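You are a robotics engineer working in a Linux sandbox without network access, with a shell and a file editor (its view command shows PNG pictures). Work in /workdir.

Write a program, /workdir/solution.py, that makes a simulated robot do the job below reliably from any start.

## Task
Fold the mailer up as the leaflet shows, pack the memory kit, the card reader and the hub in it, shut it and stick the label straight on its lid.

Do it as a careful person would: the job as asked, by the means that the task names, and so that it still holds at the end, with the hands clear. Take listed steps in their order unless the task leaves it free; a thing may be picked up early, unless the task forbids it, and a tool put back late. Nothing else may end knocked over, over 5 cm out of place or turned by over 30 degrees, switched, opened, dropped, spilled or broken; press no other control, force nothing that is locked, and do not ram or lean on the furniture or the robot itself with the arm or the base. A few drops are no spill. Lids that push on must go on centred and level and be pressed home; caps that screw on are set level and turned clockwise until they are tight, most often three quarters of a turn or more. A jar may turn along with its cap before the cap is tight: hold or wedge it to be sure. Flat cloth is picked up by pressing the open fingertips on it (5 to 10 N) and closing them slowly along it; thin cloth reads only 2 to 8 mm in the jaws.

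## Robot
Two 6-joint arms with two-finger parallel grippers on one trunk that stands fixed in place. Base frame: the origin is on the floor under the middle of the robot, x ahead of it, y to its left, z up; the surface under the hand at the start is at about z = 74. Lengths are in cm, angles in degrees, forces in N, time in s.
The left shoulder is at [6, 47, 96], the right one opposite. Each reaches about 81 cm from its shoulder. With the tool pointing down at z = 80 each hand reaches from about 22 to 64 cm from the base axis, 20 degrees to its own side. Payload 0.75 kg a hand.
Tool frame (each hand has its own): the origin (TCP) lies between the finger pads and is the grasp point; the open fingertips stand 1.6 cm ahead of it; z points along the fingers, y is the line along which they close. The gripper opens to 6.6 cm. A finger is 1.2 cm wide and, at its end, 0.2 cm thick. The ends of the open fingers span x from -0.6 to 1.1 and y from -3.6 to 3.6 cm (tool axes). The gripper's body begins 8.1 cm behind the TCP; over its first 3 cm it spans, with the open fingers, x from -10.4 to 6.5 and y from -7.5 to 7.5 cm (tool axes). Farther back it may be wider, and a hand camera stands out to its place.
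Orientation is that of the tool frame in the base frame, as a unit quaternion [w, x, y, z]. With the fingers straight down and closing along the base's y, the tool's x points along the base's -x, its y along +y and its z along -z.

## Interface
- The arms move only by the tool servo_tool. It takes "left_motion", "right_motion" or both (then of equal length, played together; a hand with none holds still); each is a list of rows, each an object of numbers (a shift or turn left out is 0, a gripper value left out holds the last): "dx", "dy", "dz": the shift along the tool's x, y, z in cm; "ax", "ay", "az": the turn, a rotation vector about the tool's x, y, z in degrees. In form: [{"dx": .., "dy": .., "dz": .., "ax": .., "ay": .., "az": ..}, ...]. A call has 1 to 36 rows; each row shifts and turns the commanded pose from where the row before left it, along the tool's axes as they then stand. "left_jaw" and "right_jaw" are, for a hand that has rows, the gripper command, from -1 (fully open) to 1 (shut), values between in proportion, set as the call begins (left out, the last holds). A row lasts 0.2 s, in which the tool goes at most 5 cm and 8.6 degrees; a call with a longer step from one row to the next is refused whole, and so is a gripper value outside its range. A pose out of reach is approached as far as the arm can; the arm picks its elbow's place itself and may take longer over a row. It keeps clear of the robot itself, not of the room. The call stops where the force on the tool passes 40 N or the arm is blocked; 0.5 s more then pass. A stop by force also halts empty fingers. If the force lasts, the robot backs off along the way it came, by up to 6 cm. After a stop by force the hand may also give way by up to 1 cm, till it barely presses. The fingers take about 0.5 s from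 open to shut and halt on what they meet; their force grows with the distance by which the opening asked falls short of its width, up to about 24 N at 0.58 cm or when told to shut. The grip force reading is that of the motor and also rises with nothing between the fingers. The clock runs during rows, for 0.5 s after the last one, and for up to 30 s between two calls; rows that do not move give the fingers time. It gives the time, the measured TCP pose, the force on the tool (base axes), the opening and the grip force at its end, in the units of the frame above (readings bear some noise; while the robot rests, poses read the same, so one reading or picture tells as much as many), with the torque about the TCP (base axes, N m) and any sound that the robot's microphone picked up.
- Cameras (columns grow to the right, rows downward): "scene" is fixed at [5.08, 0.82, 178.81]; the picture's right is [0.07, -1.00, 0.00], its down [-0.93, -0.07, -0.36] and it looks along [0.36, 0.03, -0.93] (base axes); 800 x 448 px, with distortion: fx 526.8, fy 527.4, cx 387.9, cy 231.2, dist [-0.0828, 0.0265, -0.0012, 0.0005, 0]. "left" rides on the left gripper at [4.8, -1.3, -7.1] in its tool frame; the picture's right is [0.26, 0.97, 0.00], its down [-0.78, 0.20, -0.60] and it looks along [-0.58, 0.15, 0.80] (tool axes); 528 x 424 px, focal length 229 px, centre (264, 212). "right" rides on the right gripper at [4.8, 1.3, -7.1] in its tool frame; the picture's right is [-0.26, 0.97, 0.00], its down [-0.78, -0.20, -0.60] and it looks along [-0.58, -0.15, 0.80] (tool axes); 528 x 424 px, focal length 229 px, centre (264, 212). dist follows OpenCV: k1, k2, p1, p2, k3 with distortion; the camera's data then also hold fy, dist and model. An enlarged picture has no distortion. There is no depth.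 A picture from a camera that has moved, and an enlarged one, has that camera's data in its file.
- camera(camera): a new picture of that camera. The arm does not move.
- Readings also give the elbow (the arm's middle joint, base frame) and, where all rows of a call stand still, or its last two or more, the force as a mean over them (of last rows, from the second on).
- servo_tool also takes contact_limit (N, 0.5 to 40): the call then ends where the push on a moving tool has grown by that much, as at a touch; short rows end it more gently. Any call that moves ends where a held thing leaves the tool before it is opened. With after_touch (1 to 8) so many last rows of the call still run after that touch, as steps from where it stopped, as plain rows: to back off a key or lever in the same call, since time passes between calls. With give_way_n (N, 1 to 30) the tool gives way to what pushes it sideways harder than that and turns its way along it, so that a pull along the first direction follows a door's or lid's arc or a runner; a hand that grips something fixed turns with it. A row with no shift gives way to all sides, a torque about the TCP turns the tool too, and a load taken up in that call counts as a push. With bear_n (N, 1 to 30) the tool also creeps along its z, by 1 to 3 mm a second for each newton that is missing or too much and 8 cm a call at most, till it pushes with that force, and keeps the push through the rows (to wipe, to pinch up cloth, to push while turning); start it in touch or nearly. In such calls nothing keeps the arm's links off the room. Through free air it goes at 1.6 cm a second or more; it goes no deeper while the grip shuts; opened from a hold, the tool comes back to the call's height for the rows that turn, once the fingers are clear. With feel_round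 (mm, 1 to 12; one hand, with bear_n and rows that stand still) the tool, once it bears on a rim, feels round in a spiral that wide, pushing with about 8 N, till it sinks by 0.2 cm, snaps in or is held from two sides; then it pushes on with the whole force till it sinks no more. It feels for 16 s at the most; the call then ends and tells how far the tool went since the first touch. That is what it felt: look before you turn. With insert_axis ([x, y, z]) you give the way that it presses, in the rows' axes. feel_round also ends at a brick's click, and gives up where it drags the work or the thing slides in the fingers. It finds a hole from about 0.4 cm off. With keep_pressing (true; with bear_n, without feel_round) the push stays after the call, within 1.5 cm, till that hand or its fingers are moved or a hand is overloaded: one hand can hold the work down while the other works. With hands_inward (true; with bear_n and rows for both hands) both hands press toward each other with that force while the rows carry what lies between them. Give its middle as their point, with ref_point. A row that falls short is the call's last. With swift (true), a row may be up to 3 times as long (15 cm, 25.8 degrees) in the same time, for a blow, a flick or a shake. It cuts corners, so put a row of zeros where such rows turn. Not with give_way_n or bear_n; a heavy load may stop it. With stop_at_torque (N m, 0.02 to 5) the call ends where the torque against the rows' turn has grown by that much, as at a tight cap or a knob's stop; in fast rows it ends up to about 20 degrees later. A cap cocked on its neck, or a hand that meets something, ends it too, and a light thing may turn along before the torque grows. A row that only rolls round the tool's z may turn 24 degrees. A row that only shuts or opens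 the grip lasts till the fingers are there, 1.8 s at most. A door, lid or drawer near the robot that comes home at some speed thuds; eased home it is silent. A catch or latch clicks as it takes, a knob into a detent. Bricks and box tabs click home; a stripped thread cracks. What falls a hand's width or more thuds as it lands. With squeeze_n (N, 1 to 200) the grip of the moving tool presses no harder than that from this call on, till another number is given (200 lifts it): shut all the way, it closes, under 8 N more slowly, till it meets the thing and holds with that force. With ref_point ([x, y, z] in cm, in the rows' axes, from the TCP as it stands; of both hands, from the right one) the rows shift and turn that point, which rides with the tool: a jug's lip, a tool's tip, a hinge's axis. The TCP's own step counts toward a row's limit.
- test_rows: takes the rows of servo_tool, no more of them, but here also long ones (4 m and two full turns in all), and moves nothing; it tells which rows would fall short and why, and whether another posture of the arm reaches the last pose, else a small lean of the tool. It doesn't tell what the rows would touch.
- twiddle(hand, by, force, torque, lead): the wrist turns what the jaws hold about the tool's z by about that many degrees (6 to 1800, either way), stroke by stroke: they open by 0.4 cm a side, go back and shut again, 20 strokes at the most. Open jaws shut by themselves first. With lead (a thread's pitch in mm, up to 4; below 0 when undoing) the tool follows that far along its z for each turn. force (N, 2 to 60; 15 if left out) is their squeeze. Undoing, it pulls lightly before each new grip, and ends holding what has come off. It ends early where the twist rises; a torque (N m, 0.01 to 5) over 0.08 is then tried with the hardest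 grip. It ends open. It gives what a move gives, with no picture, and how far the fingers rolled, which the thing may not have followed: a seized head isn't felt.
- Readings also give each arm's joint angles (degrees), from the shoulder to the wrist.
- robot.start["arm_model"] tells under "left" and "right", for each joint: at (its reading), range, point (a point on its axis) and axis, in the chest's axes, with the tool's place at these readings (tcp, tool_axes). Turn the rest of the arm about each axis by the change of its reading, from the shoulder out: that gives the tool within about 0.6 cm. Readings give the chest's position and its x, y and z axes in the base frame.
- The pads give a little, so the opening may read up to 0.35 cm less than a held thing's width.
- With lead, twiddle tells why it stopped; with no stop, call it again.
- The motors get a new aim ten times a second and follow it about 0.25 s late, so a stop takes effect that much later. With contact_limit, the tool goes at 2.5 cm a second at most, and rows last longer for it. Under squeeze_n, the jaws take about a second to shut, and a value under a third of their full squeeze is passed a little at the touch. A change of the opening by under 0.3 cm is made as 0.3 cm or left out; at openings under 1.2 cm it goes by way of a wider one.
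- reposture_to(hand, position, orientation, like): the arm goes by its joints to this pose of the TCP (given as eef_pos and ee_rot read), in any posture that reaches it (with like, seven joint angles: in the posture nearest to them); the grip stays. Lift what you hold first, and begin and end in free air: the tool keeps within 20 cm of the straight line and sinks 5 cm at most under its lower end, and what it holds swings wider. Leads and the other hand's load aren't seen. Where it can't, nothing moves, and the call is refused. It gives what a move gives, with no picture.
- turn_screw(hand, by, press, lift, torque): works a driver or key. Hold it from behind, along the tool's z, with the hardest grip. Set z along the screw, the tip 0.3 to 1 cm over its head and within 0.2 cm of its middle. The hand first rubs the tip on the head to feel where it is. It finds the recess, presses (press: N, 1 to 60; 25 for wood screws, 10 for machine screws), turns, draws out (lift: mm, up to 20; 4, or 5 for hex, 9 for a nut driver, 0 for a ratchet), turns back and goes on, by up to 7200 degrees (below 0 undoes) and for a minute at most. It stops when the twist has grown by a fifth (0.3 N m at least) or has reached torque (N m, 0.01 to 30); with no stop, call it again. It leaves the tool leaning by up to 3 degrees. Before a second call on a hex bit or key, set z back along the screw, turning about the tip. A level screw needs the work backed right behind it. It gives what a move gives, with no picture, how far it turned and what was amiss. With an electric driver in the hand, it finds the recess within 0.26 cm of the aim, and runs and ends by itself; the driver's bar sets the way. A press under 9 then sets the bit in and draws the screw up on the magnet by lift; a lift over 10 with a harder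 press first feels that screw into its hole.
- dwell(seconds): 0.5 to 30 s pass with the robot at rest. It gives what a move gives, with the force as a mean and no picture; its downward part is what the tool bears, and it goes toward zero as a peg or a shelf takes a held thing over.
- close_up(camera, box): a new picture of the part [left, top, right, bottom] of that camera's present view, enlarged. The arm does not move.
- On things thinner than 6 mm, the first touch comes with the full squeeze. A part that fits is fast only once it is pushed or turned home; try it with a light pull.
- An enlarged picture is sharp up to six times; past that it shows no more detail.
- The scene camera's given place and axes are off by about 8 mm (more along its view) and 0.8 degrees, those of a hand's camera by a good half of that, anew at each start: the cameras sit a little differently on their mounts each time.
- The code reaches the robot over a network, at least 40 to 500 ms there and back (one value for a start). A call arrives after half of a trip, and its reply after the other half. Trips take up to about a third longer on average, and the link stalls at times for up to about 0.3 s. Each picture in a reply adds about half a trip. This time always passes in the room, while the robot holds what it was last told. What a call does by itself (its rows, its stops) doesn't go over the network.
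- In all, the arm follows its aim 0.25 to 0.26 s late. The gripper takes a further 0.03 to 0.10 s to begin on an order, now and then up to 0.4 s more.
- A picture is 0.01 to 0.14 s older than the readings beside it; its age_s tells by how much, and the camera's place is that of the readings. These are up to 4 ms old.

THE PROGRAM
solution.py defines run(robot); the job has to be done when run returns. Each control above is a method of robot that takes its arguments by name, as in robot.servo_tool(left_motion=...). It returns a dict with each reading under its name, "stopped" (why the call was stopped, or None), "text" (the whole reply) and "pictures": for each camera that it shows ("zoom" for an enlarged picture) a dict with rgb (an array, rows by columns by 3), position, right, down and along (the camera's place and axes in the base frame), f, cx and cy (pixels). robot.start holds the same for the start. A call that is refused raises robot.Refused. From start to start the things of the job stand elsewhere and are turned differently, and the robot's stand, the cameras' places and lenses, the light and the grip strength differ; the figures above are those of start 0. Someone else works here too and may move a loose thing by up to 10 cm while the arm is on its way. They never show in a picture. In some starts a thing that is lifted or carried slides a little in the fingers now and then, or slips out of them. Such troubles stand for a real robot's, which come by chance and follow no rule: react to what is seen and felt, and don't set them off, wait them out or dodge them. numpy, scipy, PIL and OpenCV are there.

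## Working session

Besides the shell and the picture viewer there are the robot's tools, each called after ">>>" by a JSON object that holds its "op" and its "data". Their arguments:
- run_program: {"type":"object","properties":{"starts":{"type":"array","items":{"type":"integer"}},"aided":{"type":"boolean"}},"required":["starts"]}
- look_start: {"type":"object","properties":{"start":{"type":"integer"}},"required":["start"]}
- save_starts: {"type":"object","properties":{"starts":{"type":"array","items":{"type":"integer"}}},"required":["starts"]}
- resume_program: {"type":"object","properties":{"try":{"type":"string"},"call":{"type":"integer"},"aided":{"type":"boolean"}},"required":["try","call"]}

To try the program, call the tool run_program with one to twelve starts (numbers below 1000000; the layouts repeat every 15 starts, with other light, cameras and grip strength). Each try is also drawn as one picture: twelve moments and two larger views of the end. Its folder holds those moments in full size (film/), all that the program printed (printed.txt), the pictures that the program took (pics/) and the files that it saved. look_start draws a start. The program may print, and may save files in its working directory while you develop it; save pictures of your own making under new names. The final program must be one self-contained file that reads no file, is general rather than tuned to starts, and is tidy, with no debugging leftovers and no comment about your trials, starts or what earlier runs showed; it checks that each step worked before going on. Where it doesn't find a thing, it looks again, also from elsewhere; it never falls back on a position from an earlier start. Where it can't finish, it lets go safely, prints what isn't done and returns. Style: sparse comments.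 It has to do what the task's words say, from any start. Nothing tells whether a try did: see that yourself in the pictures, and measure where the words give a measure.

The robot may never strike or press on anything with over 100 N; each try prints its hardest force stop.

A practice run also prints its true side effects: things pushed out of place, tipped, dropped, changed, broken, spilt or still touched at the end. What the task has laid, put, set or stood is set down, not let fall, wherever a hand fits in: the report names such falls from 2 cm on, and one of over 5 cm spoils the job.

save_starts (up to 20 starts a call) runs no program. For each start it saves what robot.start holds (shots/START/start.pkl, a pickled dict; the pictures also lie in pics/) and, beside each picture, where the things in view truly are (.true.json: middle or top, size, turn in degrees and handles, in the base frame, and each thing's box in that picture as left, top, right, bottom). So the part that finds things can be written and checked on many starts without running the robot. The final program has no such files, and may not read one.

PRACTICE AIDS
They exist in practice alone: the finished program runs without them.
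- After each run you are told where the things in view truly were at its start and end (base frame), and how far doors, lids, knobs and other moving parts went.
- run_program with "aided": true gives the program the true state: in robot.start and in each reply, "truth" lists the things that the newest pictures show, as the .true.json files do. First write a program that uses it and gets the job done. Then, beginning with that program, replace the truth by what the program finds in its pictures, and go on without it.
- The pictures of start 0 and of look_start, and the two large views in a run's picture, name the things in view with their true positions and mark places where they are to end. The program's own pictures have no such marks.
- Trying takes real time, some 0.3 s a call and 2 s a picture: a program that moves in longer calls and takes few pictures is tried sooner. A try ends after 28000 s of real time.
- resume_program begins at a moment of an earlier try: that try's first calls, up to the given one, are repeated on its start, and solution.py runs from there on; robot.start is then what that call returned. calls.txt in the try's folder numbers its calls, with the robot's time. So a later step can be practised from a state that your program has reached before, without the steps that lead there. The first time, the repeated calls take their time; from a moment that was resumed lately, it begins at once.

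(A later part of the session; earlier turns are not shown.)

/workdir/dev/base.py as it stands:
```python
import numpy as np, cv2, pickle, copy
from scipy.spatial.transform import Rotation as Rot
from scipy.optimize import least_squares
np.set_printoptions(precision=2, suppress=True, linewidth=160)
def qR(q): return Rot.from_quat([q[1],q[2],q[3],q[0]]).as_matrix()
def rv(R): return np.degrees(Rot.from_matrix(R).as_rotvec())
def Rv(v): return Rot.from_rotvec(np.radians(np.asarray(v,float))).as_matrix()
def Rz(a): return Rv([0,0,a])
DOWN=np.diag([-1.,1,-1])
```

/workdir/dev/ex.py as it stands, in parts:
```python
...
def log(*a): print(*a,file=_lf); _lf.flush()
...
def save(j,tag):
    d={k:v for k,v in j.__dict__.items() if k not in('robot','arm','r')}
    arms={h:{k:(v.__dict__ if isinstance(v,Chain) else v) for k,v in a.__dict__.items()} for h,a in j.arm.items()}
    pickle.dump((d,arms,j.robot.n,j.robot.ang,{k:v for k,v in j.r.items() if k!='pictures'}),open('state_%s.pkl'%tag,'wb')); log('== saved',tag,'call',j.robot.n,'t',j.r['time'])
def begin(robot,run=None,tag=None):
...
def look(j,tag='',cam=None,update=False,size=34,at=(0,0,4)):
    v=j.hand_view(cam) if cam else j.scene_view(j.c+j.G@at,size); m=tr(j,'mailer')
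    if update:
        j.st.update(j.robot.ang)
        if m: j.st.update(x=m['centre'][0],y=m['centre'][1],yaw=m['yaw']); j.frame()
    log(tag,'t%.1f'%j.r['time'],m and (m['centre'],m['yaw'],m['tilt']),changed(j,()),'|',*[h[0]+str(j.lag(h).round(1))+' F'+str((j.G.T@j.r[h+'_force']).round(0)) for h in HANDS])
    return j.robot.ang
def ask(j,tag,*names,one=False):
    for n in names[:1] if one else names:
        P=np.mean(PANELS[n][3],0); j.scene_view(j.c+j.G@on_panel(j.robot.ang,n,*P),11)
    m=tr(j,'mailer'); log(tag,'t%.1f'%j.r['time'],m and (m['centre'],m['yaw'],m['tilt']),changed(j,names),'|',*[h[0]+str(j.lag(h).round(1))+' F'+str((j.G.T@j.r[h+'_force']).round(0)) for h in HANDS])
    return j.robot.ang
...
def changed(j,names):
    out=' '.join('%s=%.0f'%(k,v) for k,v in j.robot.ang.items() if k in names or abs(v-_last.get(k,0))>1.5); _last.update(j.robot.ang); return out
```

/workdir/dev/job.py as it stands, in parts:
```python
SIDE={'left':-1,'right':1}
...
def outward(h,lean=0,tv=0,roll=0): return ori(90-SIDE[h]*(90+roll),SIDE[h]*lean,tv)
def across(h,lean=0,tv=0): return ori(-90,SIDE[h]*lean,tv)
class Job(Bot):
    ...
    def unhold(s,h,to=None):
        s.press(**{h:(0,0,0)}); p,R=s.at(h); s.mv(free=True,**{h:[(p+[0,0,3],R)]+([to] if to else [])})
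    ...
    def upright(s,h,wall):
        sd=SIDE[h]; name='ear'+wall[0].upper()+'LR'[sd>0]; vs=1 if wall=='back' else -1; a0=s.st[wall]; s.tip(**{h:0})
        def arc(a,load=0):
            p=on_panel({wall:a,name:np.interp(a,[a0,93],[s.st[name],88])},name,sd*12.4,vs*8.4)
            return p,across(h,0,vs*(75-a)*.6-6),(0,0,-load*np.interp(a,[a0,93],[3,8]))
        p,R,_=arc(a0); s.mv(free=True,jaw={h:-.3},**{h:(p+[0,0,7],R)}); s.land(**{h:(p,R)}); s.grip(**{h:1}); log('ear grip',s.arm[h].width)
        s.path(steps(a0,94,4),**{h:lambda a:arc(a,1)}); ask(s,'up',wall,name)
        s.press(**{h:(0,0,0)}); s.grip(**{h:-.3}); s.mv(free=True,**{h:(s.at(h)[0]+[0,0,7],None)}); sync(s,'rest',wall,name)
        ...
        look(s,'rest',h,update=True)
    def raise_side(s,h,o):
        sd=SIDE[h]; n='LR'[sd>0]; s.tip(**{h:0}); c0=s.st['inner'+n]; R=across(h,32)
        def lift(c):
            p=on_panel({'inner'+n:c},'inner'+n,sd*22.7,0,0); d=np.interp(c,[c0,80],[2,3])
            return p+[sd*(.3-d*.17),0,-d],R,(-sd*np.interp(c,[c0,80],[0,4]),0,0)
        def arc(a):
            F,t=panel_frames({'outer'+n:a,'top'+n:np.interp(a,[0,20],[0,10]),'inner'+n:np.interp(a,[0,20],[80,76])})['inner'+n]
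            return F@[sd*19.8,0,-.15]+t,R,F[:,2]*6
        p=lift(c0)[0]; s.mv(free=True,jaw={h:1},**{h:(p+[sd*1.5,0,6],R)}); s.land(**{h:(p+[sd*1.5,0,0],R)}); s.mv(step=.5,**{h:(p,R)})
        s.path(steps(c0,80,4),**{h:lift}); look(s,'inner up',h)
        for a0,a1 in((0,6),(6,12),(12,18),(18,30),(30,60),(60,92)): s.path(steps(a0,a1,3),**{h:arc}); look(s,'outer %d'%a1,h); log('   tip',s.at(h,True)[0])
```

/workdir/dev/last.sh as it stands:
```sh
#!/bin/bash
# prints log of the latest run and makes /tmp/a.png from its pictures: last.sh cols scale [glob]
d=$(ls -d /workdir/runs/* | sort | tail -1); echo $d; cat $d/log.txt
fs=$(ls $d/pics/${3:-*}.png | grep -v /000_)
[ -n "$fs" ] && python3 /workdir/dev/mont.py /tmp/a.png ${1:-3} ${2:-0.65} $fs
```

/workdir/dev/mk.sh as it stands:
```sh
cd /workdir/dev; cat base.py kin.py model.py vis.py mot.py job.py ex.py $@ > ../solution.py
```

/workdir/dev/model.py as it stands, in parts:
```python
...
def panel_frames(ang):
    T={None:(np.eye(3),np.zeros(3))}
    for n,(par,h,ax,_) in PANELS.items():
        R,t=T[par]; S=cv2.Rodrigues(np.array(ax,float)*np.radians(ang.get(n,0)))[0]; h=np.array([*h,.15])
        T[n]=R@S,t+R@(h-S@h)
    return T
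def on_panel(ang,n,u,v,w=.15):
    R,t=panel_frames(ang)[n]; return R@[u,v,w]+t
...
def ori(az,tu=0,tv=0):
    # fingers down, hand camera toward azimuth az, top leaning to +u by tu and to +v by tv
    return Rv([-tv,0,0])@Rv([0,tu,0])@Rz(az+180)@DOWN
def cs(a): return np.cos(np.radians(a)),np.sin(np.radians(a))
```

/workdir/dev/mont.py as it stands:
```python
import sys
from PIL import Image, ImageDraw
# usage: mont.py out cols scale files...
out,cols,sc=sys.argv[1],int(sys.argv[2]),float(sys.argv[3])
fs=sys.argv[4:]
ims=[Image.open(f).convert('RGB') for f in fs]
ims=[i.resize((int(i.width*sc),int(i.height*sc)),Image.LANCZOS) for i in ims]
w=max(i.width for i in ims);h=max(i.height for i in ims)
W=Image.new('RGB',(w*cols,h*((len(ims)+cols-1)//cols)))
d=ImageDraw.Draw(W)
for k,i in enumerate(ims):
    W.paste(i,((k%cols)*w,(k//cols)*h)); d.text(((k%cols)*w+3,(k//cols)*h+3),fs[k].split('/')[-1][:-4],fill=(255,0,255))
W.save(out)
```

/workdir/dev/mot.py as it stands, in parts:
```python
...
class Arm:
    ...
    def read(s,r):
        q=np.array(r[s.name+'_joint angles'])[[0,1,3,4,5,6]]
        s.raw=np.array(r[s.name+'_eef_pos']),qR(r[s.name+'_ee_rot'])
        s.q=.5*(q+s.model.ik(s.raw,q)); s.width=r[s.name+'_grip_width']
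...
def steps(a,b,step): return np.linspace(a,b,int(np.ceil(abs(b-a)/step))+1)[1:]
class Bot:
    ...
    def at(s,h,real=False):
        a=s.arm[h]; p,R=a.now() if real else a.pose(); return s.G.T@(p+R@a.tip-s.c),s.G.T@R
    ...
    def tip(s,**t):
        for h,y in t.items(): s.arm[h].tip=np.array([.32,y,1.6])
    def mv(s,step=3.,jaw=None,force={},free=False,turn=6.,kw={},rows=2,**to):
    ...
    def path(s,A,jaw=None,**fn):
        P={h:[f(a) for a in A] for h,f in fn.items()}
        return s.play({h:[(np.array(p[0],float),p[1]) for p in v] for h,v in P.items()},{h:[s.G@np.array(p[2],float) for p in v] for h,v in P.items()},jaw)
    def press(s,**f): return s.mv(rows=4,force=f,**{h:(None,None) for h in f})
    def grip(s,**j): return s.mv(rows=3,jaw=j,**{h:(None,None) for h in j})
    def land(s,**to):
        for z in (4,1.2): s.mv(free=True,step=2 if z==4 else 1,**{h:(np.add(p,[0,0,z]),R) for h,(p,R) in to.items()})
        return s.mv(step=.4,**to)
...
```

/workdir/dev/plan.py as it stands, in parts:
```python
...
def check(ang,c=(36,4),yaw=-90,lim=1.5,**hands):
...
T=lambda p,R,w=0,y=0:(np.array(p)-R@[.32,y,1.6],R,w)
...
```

>>> {"op": "resume_program", "data": {"try": "runs/037_start3", "call": 293, "aided": true}}

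```text
start 3: the program ran to its end; ended at 418 s after 19 calls; force stops 0; side effects: post mailer is still touched; picture: runs/038_start3/film.png
truly, at the start (base frame, cm): mailer middle [35.4, 11.3, 74.1], turned -87.0 degrees; memory kit middle [45.4, 42.0, 75.2], turned 82.0 degrees; mailer inside top [35.8, 11.3, 74.3], turned -87.0 degrees; card reader middle [52.9, 40.9, 75.2], turned 82.0 degrees; hub middle [60.5, 39.9, 75.2], turned 82.0 degrees; label middle [32.9, -32.3, 81.5], turned -95.0 degrees; mailer right outer wall middle [35.9, -1.3, 74.1], turned to -0.0 degrees (shut 90.0, open 0.0); mailer right wall top middle [36.1, -4.8, 74.1], turned to 0.0 degrees (shut 90.0, open 0.0); mailer right inner wall middle [36.2, -8.4, 74.1], turned to 0.0 degrees (shut 90.0, open 0.0); mailer right front ear middle [27.4, -0.4, 74.1], turned to -0.0 degrees (shut 90.0, open 0.0); mailer right back ear middle [44.4, 0.3, 74.1], turned to 0.0 degrees (shut 90.0, open 0.0); mailer left inner wall middle [34.5, 31.0, 74.1], turned to 0.0 degrees (shut 90.0, open 0.0); mailer left wall top middle [34.6, 27.5, 74.1], turned to 0.0 degrees (shut 90.0, open 0.0); order tray middle [52.9, 40.9, 74.4], turned 82.0 degrees; mailer left back ear middle [43.3, 23.1, 74.1], turned to 0.0 degrees (shut 90.0, open 0.0); mailer front wall middle [26.7, 10.9, 74.1], turned to 0.0 degrees (shut 90.0, open 0.0)
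truly, at the end (base frame, cm): mailer middle [38.4, 4.4, 74.1], turned -91.0 degrees; memory kit middle [45.4, 42.0, 75.2], turned 82.0 degrees; mailer inside top [38.8, 4.4, 74.3], turned -91.0 degrees; card reader middle [52.9, 40.9, 75.2], turned 82.0 degrees; hub middle [60.5, 39.9, 75.2], turned 82.0 degrees; label middle [32.9, -32.3, 81.5], turned -95.0 degrees; mailer front wall middle [32.6, 4.5, 77.3], turned to 82.5 degrees (shut 90.0, open 0.0); mailer left front ear middle [35.0, 14.2, 77.5], turned to 70.4 degrees (shut 90.0, open 0.0); mailer left back ear middle [42.4, 13.9, 77.7], turned to 76.7 degrees (shut 90.0, open 0.0); mailer right front ear middle [34.8, -4.9, 77.5], turned to 81.5 degrees (shut 90.0, open 0.0); mailer back wall middle [44.6, 4.3, 77.3], turned to 77.4 degrees (shut 90.0, open 0.0); mailer right back ear middle [42.1, -5.3, 77.7], turned to 75.4 degrees (shut 90.0, open 0.0); mailer right outer wall middle [38.2, -8.2, 74.2], turned to 0.0 degrees (shut 90.0, open 0.0); mailer left outer wall middle [38.7, 17.0, 74.2], turned to 0.2 degrees (shut 90.0, open 0.0); mailer left lid wing middle [49.3, 14.8, 84.1], turned to -1.0 degrees (shut 90.0, open 0.0); mailer left wall top middle [38.7, 20.6, 74.2], turned to -0.4 degrees (shut 90.0, open 0.0)
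truly, parts that move: mailer right outer wall turns from 90 (shut) to 0 (open) degrees: -0 at the start, -0 to -0 on the way, 0 at the end; mailer right wall top turns from 90 (shut) to 0 (open) degrees: 0 at the start, 0 to 0.2 on the way, 0.2 at the end; mailer right inner wall turns from 90 (shut) to 0 (open) degrees: 0 at the start, 0 to 0 on the way, 0 at the end; mailer right front ear turns from 90 (shut) to 0 (open) degrees: -0 at the start, -0 to 81.5 on the way, 81.5 at the end; mailer right back ear turns from 90 (shut) to 0 (open) degrees: 0 at the start, 0 to 75.4 on the way, 75.4 at the end; mailer left inner wall turns from 90 (shut) to 0 (open) degrees: 0 at the start, 0 to 98.7 on the way, 53.7 at the end; mailer left wall top turns from 90 (shut) to 0 (open) degrees: 0 at the start, -0.4 to 12.8 on the way, -0.4 at the end; mailer left back ear turns from 90 (shut) to 0 (open) degrees: 0 at the start, 0 to 76.8 on the way, 76.7 at the end
```

```bash
cd /workdir; dev/last.sh 4 0.55 '*left' | cut -c1-260
```

```text
/workdir/runs/038_start3
inner up t404.4 ([38.4, 4.4, 74.1], -91.0, 0) innerL=74 topL=9 outerL=3 | l[ 0.4 -0.   0.1] F[-6. -5.  4.] r[-0.1 -0.1 -0.1] F[-1.  2. 22.]
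outer 6 t405.9 ([38.4, 4.4, 74.1], -91.0, 0) innerL=81 topL=11 outerL=13 | l[ 0.9 -0.3  0.3] F[-3.  1.  1.] r[-0.1 -0.1 -0.1] F[-2.  1. 20.]
   tip [-16.02  -0.26   4.47]
outer 12 t407.4 ([38.4, 4.4, 74.1], -91.0, 0) innerL=91 outerL=8 | l[ 1.  -0.5  0.2] F[-3. -0. -4.] r[-0.1 -0.1 -0.1] F[-0.  2. 22.]
   tip [-15.32  -0.49   5.21]
outer 18 t408.9 ([38.4, 4.4, 74.1], -91.0, 0) innerL=95 | l[ 0.8 -0.6  0. ] F[-2.  0. -6.] r[-0.1 -0.1 -0.1] F[-1.  2. 21.]
   tip [-14.8   -0.6    5.77]
outer 30 t410.9 ([38.4, 4.4, 74.1], -91.0, 0) innerL=99 outerL=14 | l[ 0.7 -0.6 -0.1] F[-2. -0. -5.] r[-0.1 -0.1 -0.1] F[-0.  1. 21.]
   tip [-13.61  -0.64   6.8 ]
outer 60 t414.0 ([38.4, 4.4, 74.1], -91.0, 0) innerL=54 topL=-0 outerL=0 | l[ 0.5 -0.8 -0.5] F[-5. -4.  1.] r[-0.1 -0.1 -0.1] F[-1.  1. 21.]
   tip [-9.79 -0.76  7.97]
outer 92 t417.3 ([38.4, 4.4, 74.1], -91.0, 0)  | l[-0.2 -0.5 -0.8] F[-5. -5.  2.] r[-0.1 -0.1 -0.1] F[-0.  1. 21.]
   tip [-5.85 -0.48  6.87]
== saved s2 call 312 t 417.3
```

```bash
cd /workdir
python3 - <<'E'
s=open('/workdir/dev/job.py').read()
i=s.index("    def raise_side(")
s=s[:i]+'''    def haul_side(s,h,o):
        sd=SIDE[h]; n='LR'[sd>0]; s.tip(**{h:-sd*3.3}); c0=s.st['inner'+n]; gap=min(6.2*cs(c0)[1]-.2,2.5)
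        def lift(c):
            p=on_panel({'inner'+n:c},'inner'+n,sd*22.7,0,0)-[0,0,np.interp(c,[40,80],[gap,2.8])]
            return p,across(h,np.interp(c,[c0,80],[7,10])),(-sd*np.interp(c,[c0,c0+15],[0,3]),0,0)
        p,R,_=lift(c0); s.mv(free=True,jaw={h:-1},**{h:(p+[sd*1.3,0,6],R)}); s.land(**{h:(p+[sd*1.3,0,0],R)}); s.mv(step=.5,**{h:(p,R)})
        s.path(steps(c0,78,4),**{h:lift}); look(s,'inner up',h)
        def arc(a,load=1):
            th=np.interp(a,[0,90],[80,105]); c,k=cs(a)
            return on_panel({'outer'+n:a,'inner'+n:th-a},'inner'+n,sd*20,0),across(h,90-th),load*np.interp(a,[0,12],[0,4])*np.array([-sd*k,0,c])
        p,R,_=arc(0); s.tip(**{h:0})
        for w in (5,3.5,2,0): s.mv(jaw={h:1-w/3.3},force={h:(0,0,0)},**{h:(p+R[:,1]*sd*w/2,R)})
        s.grip(**{h:1}); log('pinch',s.arm[h].width); look(s,'pinched',h)
        for a0,a1 in((0,30),(30,60),(60,84)): s.path(steps(a0,a1,4),**{h:arc}); look(s,'outer %d'%a1,h)
        s.path(steps(84,48,6),**{h:lambda a:arc(a,0)}); s.grip(**{h:0}); s.mv(free=True,**{h:(s.at(h)[0]+[sd*1,0,5],None)}); look(s,'rest',h,update=True)
    def roll_side(s,h,o):
        sd=SIDE[h]; n='LR'[sd>0]; a0=s.st['outer'+n]; t0=a0+s.st['inner'+n]+s.st.get('top'+n,0)
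        def shape(t):
            a=np.interp(t,[t0,175,215],[a0,80,91]); b=np.interp(t,[t0,175,243,270],[0,10,12,85]); lean=np.interp(t,[175,215,250,270],[30,15,3,0])
            F,c=panel_frames({'outer'+n:a,'top'+n:b,'inner'+n:t-a-b})['inner'+n]; p=F@[sd*np.interp(t,[t0,150],[20.5,21]),0,0]+c
            width=((9.48-sd*p[0])*cs(a)[1]+(p[2]-.15)*cs(a)[0])/cs(a-90+lean)[0]
            return p,across(h,lean),F[:,2]*np.interp(t,[t0,175],[0,3]),width
        p,R,_,_=shape(t0); s.tip(**{h:sd*2.5}); s.mv(free=True,jaw={h:1-5/3.3},**{h:[(p+[sd*2,0,6],R),(p+[sd*2,0,0],R)]}); s.mv(step=.5,**{h:(p,R)})
        for b0,b1 in((t0,130),(130,165),(165,190)): s.path(steps(b0,b1,5),**{h:shape}); look(s,'roll %d'%b1,h)
        for b0,b1 in((190,205),(205,220),(220,232),(232,244),(244,256),(256,270)):
            w=shape(b1)[3]; s.tip(**{h:sd*w/2}); s.path(steps(b0,b1,5)[1:],jaw={h:1-w/3.3},**{h:lambda t:(*shape(t)[:2],(0,0,-2))}); look(s,'roll %d w %.1f %.1f'%(b1,w,s.arm[h].width),h)
            if b1==220: s.unhold(o); s.mv(free=True,**{o:(s.at(o)[0]+[-sd*5,0,8],None)})
        s.grip(**{h:1}); look(s,'shut %.2f'%s.arm[h].width,h); ask(s,'','outer'+n,'top'+n,'inner'+n)
'''
open('/workdir/dev/job.py','w').write(s)
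E
cat > dev/e15.py <<'E'
def run(robot):
    j=begin(robot,'037','s1'); changed(j,())
    j.haul_side('left','right'); save(j,'s2')
    if j.st['outerL']<20: return
    j.roll_side('left','right'); save(j,'s3')
E
sh dev/mk.sh e15.py
```

```text
(no output)
```

>>> {"op": "resume_program", "data": {"try": "runs/037_start3", "call": 293, "aided": true}}

```text
start 3: the program ran to its end; ended at 453 s after 51 calls; force stops 0; side effects: post mailer left side is still touched; post mailer left inner is still touched; picture: runs/039_start3/film.png
truly, at the start (base frame, cm): mailer middle [35.4, 11.3, 74.1], turned -87.0 degrees; memory kit middle [45.4, 42.0, 75.2], turned 82.0 degrees; mailer inside top [35.8, 11.3, 74.3], turned -87.0 degrees; card reader middle [52.9, 40.9, 75.2], turned 82.0 degrees; hub middle [60.5, 39.9, 75.2], turned 82.0 degrees; label middle [32.9, -32.3, 81.5], turned -95.0 degrees; mailer right outer wall middle [35.9, -1.3, 74.1], turned to -0.0 degrees (shut 90.0, open 0.0); mailer right wall top middle [36.1, -4.8, 74.1], turned to 0.0 degrees (shut 90.0, open 0.0); mailer right inner wall middle [36.2, -8.4, 74.1], turned to 0.0 degrees (shut 90.0, open 0.0); mailer right front ear middle [27.4, -0.4, 74.1], turned to -0.0 degrees (shut 90.0, open 0.0); mailer right back ear middle [44.4, 0.3, 74.1], turned to 0.0 degrees (shut 90.0, open 0.0); mailer left inner wall middle [34.5, 31.0, 74.1], turned to 0.0 degrees (shut 90.0, open 0.0); mailer left wall top middle [34.6, 27.5, 74.1], turned to 0.0 degrees (shut 90.0, open 0.0); order tray middle [52.9, 40.9, 74.4], turned 82.0 degrees; mailer left back ear middle [43.3, 23.1, 74.1], turned to 0.0 degrees (shut 90.0, open 0.0); mailer front wall middle [26.7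, 10.9, 74.1], turned to 0.0 degrees (shut 90.0, open 0.0)
truly, at the end (base frame, cm): mailer middle [38.1, 3.8, 74.1], turned -92.0 degrees; memory kit middle [45.4, 42.0, 75.2], turned 82.0 degrees; mailer inside top [38.5, 3.7, 74.3], turned -92.0 degrees; card reader middle [52.9, 40.9, 75.2], turned 82.0 degrees; hub middle [60.5, 39.9, 75.2], turned 82.0 degrees; label middle [32.9, -32.3, 81.5], turned -95.0 degrees; mailer left inner wall middle [38.3, 11.2, 78.4], turned to 115.6 degrees (shut 90.0, open 0.0); mailer left wall top middle [38.3, 12.9, 80.9], turned to 36.9 degrees (shut 90.0, open 0.0); mailer left outer wall middle [38.3, 13.1, 77.4], turned to 89.6 degrees (shut 90.0, open 0.0); mailer left back ear middle [42.4, 12.7, 77.8], turned to 89.4 degrees (shut 90.0, open 0.0); mailer left front ear middle [34.3, 12.9, 77.8], turned to 89.3 degrees (shut 90.0, open 0.0); mailer back wall middle [44.4, 3.6, 77.3], turned to 72.7 degrees (shut 90.0, open 0.0); mailer right front ear middle [33.8, -5.5, 77.8], turned to 81.5 degrees (shut 90.0, open 0.0); mailer right back ear middle [41.9, -5.9, 77.8], turned to 75.3 degrees (shut 90.0, open 0.0); mailer front wall middle [31.8, 3.9, 77.2], turned to 73.3 degrees (shut 90.0, open 0.0); mailer left lid wing middle [49.8, 14.0, 83.6], turned to -1.0 degrees (shut 90.0, open 0.0)
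truly, parts that move: mailer right outer wall turns from 90 (shut) to 0 (open) degrees: -0 at the start, -0 to 0.1 on the way, 0.1 at the end; mailer right wall top turns from 90 (shut) to 0 (open) degrees: 0 at the start, 0 to 0.2 on the way, 0.2 at the end; mailer right inner wall turns from 90 (shut) to 0 (open) degrees: 0 at the start, 0 to 0 on the way, 0 at the end; mailer right front ear turns from 90 (shut) to 0 (open) degrees: -0 at the start, -0 to 81.5 on the way, 81.5 at the end; mailer right back ear turns from 90 (shut) to 0 (open) degrees: 0 at the start, 0 to 75.4 on the way, 75.3 at the end; mailer left inner wall turns from 90 (shut) to 0 (open) degrees: 0 at the start, 0 to 125.8 on the way, 115.6 at the end; mailer left wall top turns from 90 (shut) to 0 (open) degrees: 0 at the start, -1.8 to 36.9 on the way, 36.9 at the end; mailer left back ear turns from 90 (shut) to 0 (open) degrees: 0 at the start, 0 to 94.3 on the way, 89.4 at the end
```

```bash
cd /workdir; dev/last.sh 5 0.5 '*left' | cut -c1-260
```

```text
/workdir/runs/039_start3
inner up t403.0 ([38.4, 4.4, 74.1], -91.0, 0) innerL=68 topL=7 outerL=3 | l[0.4 0.  0.1] F[-7. -5.  3.] r[-0.1 -0.1 -0.1] F[-2.  2. 22.]
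pinch 0.18
pinched t409.3 ([38.4, 4.4, 74.1], -91.0, 0) innerL=70 | l[-0.1  0.  -0.1] F[ 4.  5. -0.] r[-0.1 -0.1 -0.1] F[-1.  3. 22.]
outer 30 t412.0 ([38.4, 4.4, 74.1], -91.0, 0) innerL=48 topL=4 outerL=35 front=80 | l[0.2 0.1 0.2] F[-4. -3. -2.] r[-0.1 -0.1 -0.1] F[-2.  2. 22.]
outer 60 t414.8 ([38.4, 4.4, 74.1], -91.0, 0) innerL=28 topL=0 outerL=68 earFL=82 earBL=82 front=74 back=75 | l[ 0.6 -0.   0.1] F[-7. -4. -4.] r[-0.1 -0.1 -0.1] F[ 0. -0. 21.]
outer 84 t417.1 ([38.4, 4.4, 74.2], -91.0, 0) innerL=17 topL=-2 outerL=88 earFL=89 earBL=89 | l[ 0.2 -0.  -0.3] F[-11.  -5.  -6.] r[-0.1 -0.1 -0.1] F[-1.  0. 21.]
rest t422.7 ([38.4, 4.4, 74.1], -91.0, 0) innerL=41 topL=1 outerL=42 earFL=71 | l[ 0.1 -0.1 -0. ] F[ 0.  0. -3.] r[-0.1 -0.1 -0.1] F[-1.  1. 22.]
== saved s2 call 316 t 422.7
roll 130 t429.7 ([38.4, 4.4, 74.1], -91.0, 0) innerL=53 topL=4 outerL=70 earFL=82 earBL=82 front=73 back=72 | l[ 0.   0.1 -0. ] F[-5. -6.  2.] r[-0.1 -0.1 -0.1] F[-0.  0. 21.]
roll 165 t432.3 ([38.4, 4.4, 74.1], -91.0, 0) innerL=72 topL=8 outerL=84 earFL=87 earBL=87 | l[-0.1  0.1 -0.1] F[-4. -5.  3.] r[-0.1 -0.1 -0.1] F[-1.  0. 21.]
roll 190 t434.4 ([38.4, 4.4, 74.1], -91.0, 0) innerL=95 topL=11 outerL=90 earFL=90 earBL=90 | l[-0.3  0.1 -0.3] F[-6. -5.  3.] r[-0.1 -0.1 -0.1] F[-0.  1. 21.]
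roll 205 w 4.6 4.6 t435.9 ([38.4, 4.4, 74.1], -91.0, 0) innerL=105 | l[-0.1  0.1 -0.2] F[-5. -5.  4.] r[-0.1 -0.1 -0.1] F[ 0. -0. 20.]
roll 220 w 4.0 3.8 t437.6 ([38.4, 4.4, 74.1], -91.0, 0) innerL=120 earFL=94 earBL=94 | l[-0.2  0.3 -0.1] F[-7. -6.  4.] r[-0.1 -0.1 -0.1] F[ 1.  0. 22.]
roll 232 w 3.3 3.4 t444.5 ([38.1, 3.7, 74.1], -91.0, 0) innerL=126 topL=14 earFL=90 earBL=90 | l[0.4 0.  0.2] F[-4. -3.  6.] r[0.  0.1 0.2] F[-10.   7.  -2.]
roll 244 w 2.5 2.8 t446.6 ([38.1, 3.8, 74.1], -91.0, 0) innerL=123 topL=23 | l[0.6 0.  0.5] F[-3. -5.  9.] r[0.  0.1 0.3] F[-10.   7.  -2.]
roll 256 w 1.9 2.6 t448.1 ([38.1, 3.8, 74.1], -91.0, 0) innerL=120 topL=30 | l[0.8 0.1 0.9] F[-4. -6. 12.] r[0.1 0.1 0.3] F[-9.  5. -2.]
roll 270 w 1.0 2.4 t449.7 ([38.1, 3.8, 74.1], -91.0, 0) innerL=116 topL=35 | l[1.2 0.1 1.4] F[ 3. -0. 19.] r[0.1 0.1 0.3] F[-8.  6. -2.]
shut 2.44 t451.4 ([38.1, 3.8, 74.1], -91.0, 0)  | l[1.2 0.1 1.4] F[ 3.  0. 19.] r[0.1 0.1 0.3] F[-7.  5. -2.]
 t451.4 ([38.1, 3.8, 74.1], -92.0, 0) innerL=116 topL=37 outerL=90 | l[1.2 0.1 1.4] F[ 3.  0. 19.] r[0.1 0.1 0.3] F[-7.  5. -2.]
== saved s3 call 344 t 451.4
```

View /tmp/a.png

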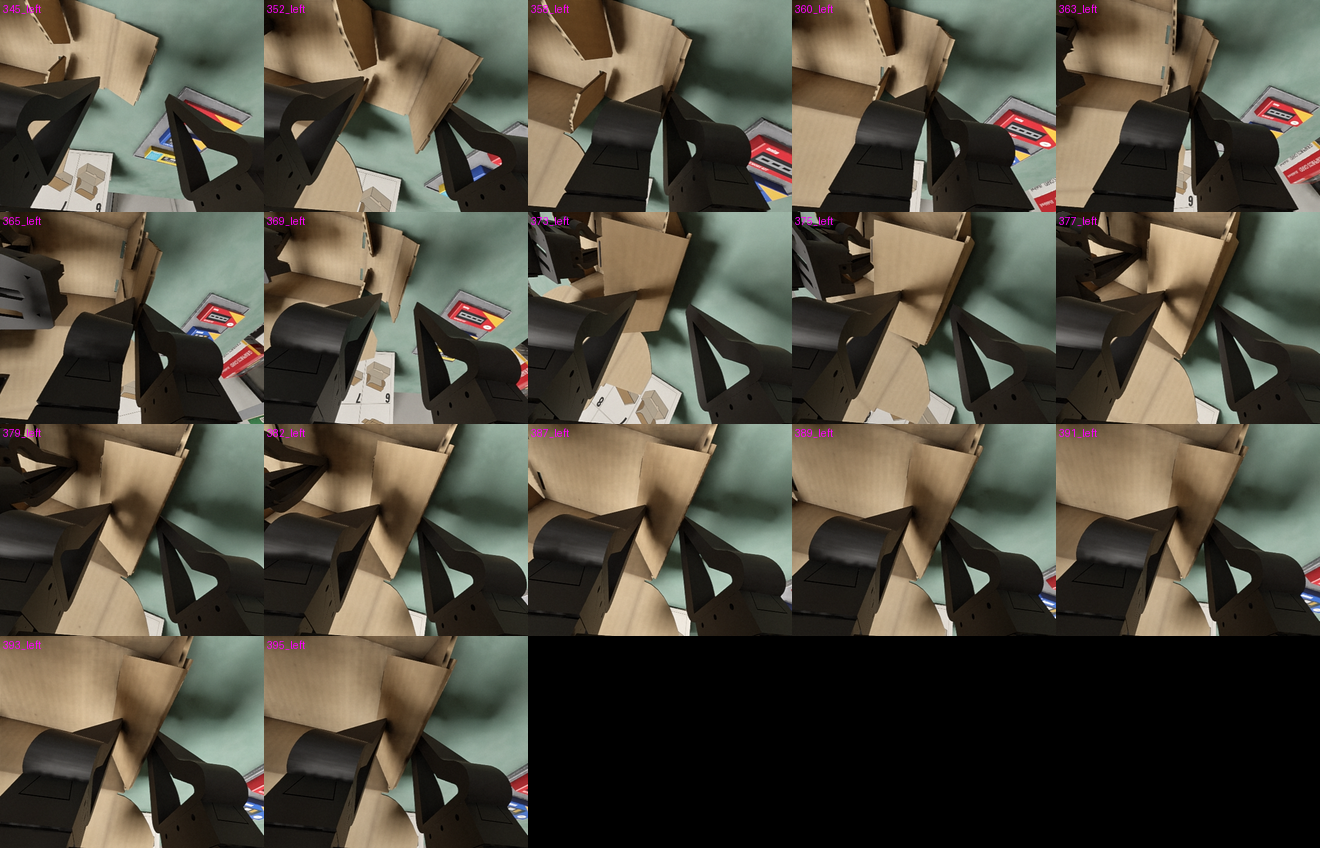

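```bash
cd /workdir
python3 - <<'E'
s=open('/workdir/dev/job.py').read()
i=s.index("    def roll_side(")
s=s[:i]+'''    def roll_side(s,h,o):
        sd=SIDE[h]; n='LR'[sd>0]; a0=s.st['outer'+n]; t0=a0+s.st['inner'+n]+s.st.get('top'+n,0)
        def shape(t):
            a=np.interp(t,[t0,165],[a0,90]); b=np.interp(t,[t0,175],[0,12])
            F,c=panel_frames({'outer'+n:a,'top'+n:b,'inner'+n:t-a-b})['inner'+n]
            return F@[sd*np.interp(t,[170,215],[19,18.3]),0,0]+c,across(h,np.interp(t,[t0,150,205],[32,45,58])),F[:,2]*np.interp(t,[t0,165,190],[0,6,10])-[sd*np.interp(t,[170,215],[0,11]),0,0]
        p,R,_=shape(t0); s.tip(**{h:sd*1.6}); s.mv(free=True,jaw={h:1-3.2/3.3},**{h:[(p+[sd*2,0,6],R),(p+[sd*2,0,0],R)]}); s.mv(step=.5,**{h:(p,R)})
        for b0,b1 in((t0,130),(130,165),(165,190),(190,215)): s.path(steps(b0,b1,4),**{h:shape}); look(s,'roll %d'%b1,h)
        s.press(**{h:(-sd*6,0,-14)}); look(s,'seated',h)
    def lock_side(s,h,o):
        sd=SIDE[h]; n='LR'[sd>0]; R=across(o,30); P=s.at(h)
        def shape(t):
            b=np.interp(t,[230,265],[12,80]); F,c=panel_frames({'outer'+n:90,'top'+n:b,'inner'+n:t-90-b})['inner'+n]
            return F@[sd*21.3,-1,-.15]+c,R,F[:,2]*np.interp(t,[215,225,245,270],[0,4,6,8])
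        def ridge(t): return P[0]-[0,0,np.interp(t,[230,265],[0,.6])],P[1],(-sd*np.interp(t,[215,245],[6,10]),0,-np.interp(t,[215,240],[14,22]))
        s.unhold(o); s.mv(free=True,**{o:[((0,-1,7),R),(shape(215)[0]+[-sd*1,0,1.2],R)]}); s.mv(step=.5,**{o:shape(215)[:2]})
        for b0,b1 in((215,230),(230,240),(240,250),(250,260),(260,272)): s.path(steps(b0,b1,3),**{o:shape,h:ridge}); look(s,'lock %d'%b1,o)
        s.mv(force={o:(0,0,0),h:(-sd*4,0,-22)},free=False,**{o:(s.at(o)[0]+[-sd*3,0,1],None),h:(None,None)}); look(s,'pusher off',o)
        s.press(**{h:(0,0,0)}); s.mv(free=True,**{h:(s.at(h)[0]+[sd*3,0,4],None)}); look(s,'let go',o)
'''
open('/workdir/dev/job.py','w').write(s)
exec(open('/workdir/dev/plan.py').read())
A=lambda h,lean=0,tv=0: ori(-90,SIDE[h]*lean,tv)
ang=dict(front=75,back=75,lid=-33,earFL=90,earFR=90,earBL=90,earBR=90)
for h,o,y in(('left','right',4),('right','left',9)):
  sd=SIDE[h]; n='LR'[sd>0]
  g={**ang,'outer'+n:42,'inner'+n:42}; p=on_panel(g,'inner'+n,sd*19,0,0); print(check(g,(38,y),**{h:T(p,A(h,32),3.2,sd*1.6),o:T((-sd*2.5,-1,.3),A(o,10))}))
  g={**ang,'outer'+n:90,'top'+n:12,'inner'+n:113}; p=on_panel(g,'inner'+n,sd*18.3,0,0); N=T(p,A(h,58),3.2,sd*1.6); print(p,check(g,(38,y),**{h:N,o:T((-sd*2.5,-1,.3),A(o,10))}))
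  print(check(g,(38,y),**{h:N,o:T(on_panel(g,'inner'+n,sd*21.3,-1,-.15),A(o,30))}))
  g={**ang,'outer'+n:90,'top'+n:90,'inner'+n:90};  print(check(g,(38,y),**{h:N,o:T(on_panel(g,'inner'+n,sd*21.3,-1,-.15),A(o,30))}))
E
cat > dev/e15.py <<'E'
def run(robot):
    j=begin(robot,'039','s2'); changed(j,())
    j.roll_side('left','right'); save(j,'s3')
    j.lock_side('left','right'); save(j,'s4')
E
sh dev/mk.sh e15.py
```

```text
 l: q[ 25.  21. 119.  52.  38. -17.] f-/innerL -0.1 r: q[55. 54. 62.  7. 56. 51.] f+/floor 0.0 f-/floor -0.0 hands 12.2
[-7.63  0.    6.4 ]  l: q[ 27.  35. 117.  97.  50. -57.] f+/outerL -0.1 f-/topL 0.0 f-/innerL -0.0 r: q[55. 54. 62.  7. 56. 51.] f+/floor 0.0 f-/floor -0.0 hands 6.2
 l: q[ 27.  35. 117.  97.  50. -57.] f+/outerL -0.1 f-/topL 0.0 f-/innerL -0.0 r: q[55. 53. 60. 24. 44. 41.] f+/innerL 0.1 f-/innerL 0.1 hands 2.5
 l: q[ 27.  35. 117.  97.  50. -57.] f+/outerL -0.1 f-/topL 0.2 f-/innerL 0.2 r: q[57. 63. 46. 22. 47. 46.] f+/innerL -0.0 f+/earFL 0.3 f-/innerL 0.1 hands 0.1
 r: q[ 41.  31. 101.  45.  35.   7.] f+/innerR -0.1 l: q[45. 37. 96. 11. 40. 37.] f+/floor -0.0 f-/floor 0.0 hands 12.2
[7.63 0.   6.4 ]  r: q[ 42.  43.  98. 100.  40. -43.] f+/topR 0.0 f+/innerR -0.0 f-/outerR -0.1 l: q[45. 37. 96. 11. 40. 37.] f+/floor -0.0 f-/floor 0.0 hands 6.2
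 r: q[ 42.  43.  98. 100.  40. -43.] f+/topR 0.0 f+/innerR -0.0 f-/outerR -0.1 l: q[46. 35. 95. 39. 33. 15.] f+/innerR 0.1 f-/innerR 0.1 hands 2.5
 r: q[ 42.  43.  98. 100.  40. -43.] f+/topR 0.2 f+/innerR 0.2 f-/outerR -0.1 l: q[49. 42. 88. 39. 32. 18.] f+/innerR 0.1 f-/innerR -0.0 f-/earFR 0.3 hands 0.1
```

```bash
cd /workdir; sed -i 's/\[19,18.3\]),0,0\]+c/[19,18.3]),1.3,0]+c/; s/R=across(o,30); P=s.at(h)/R=across(o,35); P=s.at(h)/; s/F@\[sd\*21.3,-1,-.15\]/F@[sd*21.3,-1.5,-.15]/' dev/job.py; sh dev/mk.sh e15.py
```

```text
(no output)
```

>>> {"op": "resume_program", "data": {"try": "runs/039_start3", "call": 316, "aided": true}}

```text
start 3: the program ran to its end; ended at 463 s after 31 calls; force stops 2, the hardest at 40 N; side effects: post mailer left inner is still touched; picture: runs/040_start3/film.png
truly, at the start (base frame, cm): mailer middle [35.4, 11.3, 74.1], turned -87.0 degrees; memory kit middle [45.4, 42.0, 75.2], turned 82.0 degrees; mailer inside top [35.8, 11.3, 74.3], turned -87.0 degrees; card reader middle [52.9, 40.9, 75.2], turned 82.0 degrees; hub middle [60.5, 39.9, 75.2], turned 82.0 degrees; label middle [32.9, -32.3, 81.5], turned -95.0 degrees; mailer right outer wall middle [35.9, -1.3, 74.1], turned to -0.0 degrees (shut 90.0, open 0.0); mailer right wall top middle [36.1, -4.8, 74.1], turned to 0.0 degrees (shut 90.0, open 0.0); mailer right inner wall middle [36.2, -8.4, 74.1], turned to 0.0 degrees (shut 90.0, open 0.0); mailer right front ear middle [27.4, -0.4, 74.1], turned to -0.0 degrees (shut 90.0, open 0.0); mailer right back ear middle [44.4, 0.3, 74.1], turned to 0.0 degrees (shut 90.0, open 0.0); mailer left inner wall middle [34.5, 31.0, 74.1], turned to 0.0 degrees (shut 90.0, open 0.0); mailer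 left wall top middle [34.6, 27.5, 74.1], turned to 0.0 degrees (shut 90.0, open 0.0); order tray middle [52.9, 40.9, 74.4], turned 82.0 degrees; mailer left back ear middle [43.3, 23.1, 74.1], turned to 0.0 degrees (shut 90.0, open 0.0); mailer front wall middle [26.7, 10.9, 74.1], turned to 0.0 degrees (shut 90.0, open 0.0)
truly, at the end (base frame, cm): mailer middle [39.1, 4.5, 74.1], turned -91.0 degrees; memory kit middle [45.4, 42.0, 75.2], turned 82.0 degrees; mailer inside top [39.5, 4.5, 74.3], turned -91.0 degrees; card reader middle [52.9, 40.9, 75.2], turned 82.0 degrees; hub middle [60.5, 39.9, 75.2], turned 82.0 degrees; label middle [32.9, -32.3, 81.5], turned -95.0 degrees; mailer left inner wall middle [39.2, 11.3, 80.0], turned to 99.7 degrees (shut 90.0, open 0.0); mailer left wall top middle [39.3, 14.3, 81.0], turned to 19.4 degrees (shut 90.0, open 0.0); mailer front wall middle [32.7, 4.6, 77.2], turned to 72.4 degrees (shut 90.0, open 0.0); mailer left front ear middle [35.2, 13.6, 77.8], turned to 87.4 degrees (shut 90.0, open 0.0); mailer left outer wall middle [39.3, 14.1, 77.4], turned to 84.4 degrees (shut 90.0, open 0.0); mailer left back ear middle [43.4, 13.5, 77.9], turned to 87.3 degrees (shut 90.0, open 0.0); mailer back wall middle [45.5, 4.3, 77.2], turned to 71.1 degrees (shut 90.0, open 0.0); mailer left lid wing middle [51.0, 14.8, 83.4], turned to -0.9 degrees (shut 90.0, open 0.0); mailer right front ear middle [34.8, -4.8, 77.8], turned to 81.5 degrees (shut 90.0, open 0.0); mailer lid middle [50.8, 4.2, 83.4], turned to -34.6 degrees (shut 90.0, open 0.0)
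truly, parts that move: mailer right outer wall turns from 90 (shut) to 0 (open) degrees: -0 at the start, -0 to -0 on the way, 0 at the end; mailer right wall top turns from 90 (shut) to 0 (open) degrees: 0 at the start, 0 to 0.2 on the way, 0.2 at the end; mailer right inner wall turns from 90 (shut) to 0 (open) degrees: 0 at the start, 0 to 0 on the way, 0 at the end; mailer right front ear turns from 90 (shut) to 0 (open) degrees: -0 at the start, -0 to 81.5 on the way, 81.5 at the end; mailer right back ear turns from 90 (shut) to 0 (open) degrees: 0 at the start, 0 to 75.4 on the way, 75.3 at the end; mailer left inner wall turns from 90 (shut) to 0 (open) degrees: 0 at the start, 0 to 122.6 on the way, 99.7 at the end; mailer left wall top turns from 90 (shut) to 0 (open) degrees: 0 at the start, -1.8 to 38.1 on the way, 19.4 at the end; mailer left back ear turns from 90 (shut) to 0 (open) degrees: 0 at the start, 0 to 105.6 on the way, 87.3 at the end
```

```bash
cd /workdir; dev/last.sh 4 0.55 '*t' | cut -c1-260
```

```text
/workdir/runs/040_start3
roll 130 t430.3 ([38.4, 4.4, 74.1], -91.0, 0) innerL=49 topL=3 outerL=77 earFL=84 earBL=84 front=73 back=72 | l[ 0.3 -0.1 -0. ] F[-4. -5.  4.] r[-0.1 -0.1 -0.1] F[ 0.  0. 22.]
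roll 165 t433.4 ([38.4, 4.4, 74.1], -91.0, 0) innerL=71 topL=7 outerL=95 earFL=107 earBL=106 | l[-0.2 -0.1 -0.5] F[-6. -4.  5.] r[-0.1 -0.1 -0.1] F[ 0.  1. 20.]
roll 190 t435.9 ([38.4, 4.4, 74.1], -91.0, 0) innerL=111 topL=11 | l[-0.5 -0.  -0.8] F[-3.  1.  8.] r[-0.1 -0.1 -0.1] F[ 0.  0. 21.]
roll 215 t438.4 ([38.4, 4.4, 74.1], -91.0, 0) innerL=119 topL=8 earFL=102 earBL=101 | l[-0.  -0.  -0.2] F[-4.  2. 12.] r[-0.1 -0.1 -0.1] F[ 0.  1. 21.]
seated t440.3 ([38.4, 4.4, 74.1], -91.0, 0)  | l[-0.  -0.  -0.2] F[-4.  1. 17.] r[-0.1 -0.1 -0.1] F[ 0.  0. 20.]
== saved s3 call 328 t 440.3
lock 230 t448.8 ([38.4, 4.4, 74.1], -91.0, 0) innerL=122 topL=16 outerL=92 earFL=94 earBL=94 | l[-0.1 -0.  -0.4] F[-7.  2. 19.] r[-0.2 -0.3 -0.1] F[14. -7.  4.]
lock 240 t450.7 ([38.4, 4.4, 74.1], -91.0, 0) innerL=120 topL=25 earFL=90 earBL=90 | l[-0.1 -0.1 -0.4] F[-11.  -3.  25.] r[-0.2 -0.3  0.2] F[17. -8.  7.]
lock 250 t452.6 ([38.4, 4.4, 74.2], -91.0, 0) innerL=116 topL=35 | l[-0.2 -0.  -0.3] F[-14.  -4.  27.] r[ 0.  -0.2  0.5] F[ 29. -13.  12.]
  !! 339 454.4 ['stopped in row 4 (right hand): the force on the tool passed its limit at 40 N (the readings are from after the stop); the commanded pose is now the measured one']
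lock 260 t454.4 ([38.3, 4.9, 74.6], -95.0, 3) innerL=110 topL=38 | l[0. 0. 0.] F[-4. -0.  3.] r[0. 0. 0.] F[-6.  5.  2.]
  !! 341 456.1 ['stopped in row 4 (right hand): the force on the tool passed its limit at 40 N (the readings are from after the stop); the commanded pose is now the measured one']
lock 272 t456.1 ([38.2, 5.1, 74.8], -97.0, 4)  | l[0. 0. 0.] F[-11.  -3.  12.] r[0. 0. 0.] F[-5.  4.  4.]
pusher off t458.1 ([38.7, 4.7, 74.4], -94.0, 1) innerL=105 topL=35 | l[0.3 0.1 0.1] F[-3.  4. 18.] r[-0.1  0.1  0.8] F[-12.   7.  -5.]
  !! 345 460.8 ['stopped in row 4 (left hand): the held thing left the tool; the commanded pose is now the measured one']
let go t462.5 ([39.1, 4.5, 74.1], -91.0, 0) innerL=100 topL=19 outerL=84 earFL=87 earBL=87 | l[-0.1  0.   0.4] F[ 3.  6. -6.] r[-0.  0.  0.] F[ 2. -1. -0.]
== saved s4 call 347 t 462.5
```

```bash
cd /workdir
python3 - <<'E'
s=open('/workdir/dev/job.py').read()
i=s.index("    def roll_side(")
s=s[:i]+'''    def brace(s,o):
        sd=SIDE[o]; R=outward(o,60); s.tip(**{o:0}); p=np.array([sd*7.5,0,6.2])
        s.mv(free=True,jaw={o:1-5.8/3.3},**{o:[(s.at(o)[0]*[1,1,0]+[0,0,11],None),(p+[0,0,4],R)]}); s.land(**{o:(p,R)}); s.press(**{o:(0,0,-10)}); look(s,'on ears',o)
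        for w,z in((4.6,6),(3.4,5.8),(2.4,5.6),(1.6,5.4)):
            s.mv(jaw={o:1-w/3.3},force={o:(0,0,-14)},**{o:(p*[1,1,0]+[0,0,z],R)}); look(s,'brace %.1f'%s.arm[o].width,o)
    def roll_side(s,h,o):
        sd=SIDE[h]; n='LR'[sd>0]; a0=s.st['outer'+n]; t0=a0+s.st['inner'+n]+s.st.get('top'+n,0)
        def shape(t):
            a=np.interp(t,[t0,175,215],[a0,84,91]); b=np.interp(t,[t0,175,243,270],[0,10,14,85]); lean=np.interp(t,[175,215,250,270],[30,15,3,0])
            F,c=panel_frames({'outer'+n:a,'top'+n:b,'inner'+n:t-a-b})['inner'+n]; p=F@[sd*np.interp(t,[t0,150],[20.5,21]),0,0]+c
            width=((9.48-sd*p[0])*cs(a)[1]+(p[2]-.15)*cs(a)[0])/cs(a-90+lean)[0]
            return p,across(h,lean),F[:,2]*np.interp(t,[t0,175],[0,3]),width
        p,R,_,_=shape(t0); s.tip(**{h:sd*2.5}); s.mv(free=True,jaw={h:1-5/3.3},**{h:[(p+[sd*2,0,6],R),(p+[sd*2,0,0],R)]}); s.mv(step=.5,**{h:(p,R)})
        for b0,b1 in((t0,150),(150,190)): s.path(steps(b0,b1,5),**{h:shape}); look(s,'roll %d'%b1,h)
        for b0,b1 in((190,205),(205,220),(220,232),(232,244),(244,256),(256,270)):
            w=shape(b1)[3]; s.tip(**{h:sd*w/2}); s.path(steps(b0,b1,5)[1:],jaw={h:1-w/3.3},**{h:lambda t:(*shape(t)[:2],(0,0,-2))}); look(s,'roll %d w %.1f %.1f'%(b1,w,s.arm[h].width),h)
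        s.grip(**{h:1}); look(s,'shut %.2f'%s.arm[h].width,h); ask(s,'','outer'+n,'top'+n,'inner'+n)
'''
open('/workdir/dev/job.py','w').write(s)
exec(open('/workdir/dev/plan.py').read())
ang=dict(front=90,back=90,lid=-33,earFL=90,earFR=80,earBL=90,earBR=80)
print(check(ang,(38,4),right=T((7.5,0,5.5),outward('right',60),2)))
print(check(ang,(38,4),left=T((-7.5,0,5.5),outward('left',60),2)))
E
cat > dev/e15.py <<'E'
def run(robot):
    j=begin(robot,'039','s2'); changed(j,())
    j.unhold('right'); j.brace('right'); save(j,'brace')
    j.roll_side('left','right'); save(j,'s3')
    j.grip(left=.3); look(j,'open','left'); j.grip(left=-.3); look(j,'open','left')
E
sh dev/mk.sh e15.py
```

```text
 r: q[  38.   40.  106.  103.   44. -141.] f+/earFR -0.1 f-/earBR -0.1
 l: q[  28.   35.  117.   99.   51. -148.] f+/earBL -0.0 f-/earFL -0.0
```

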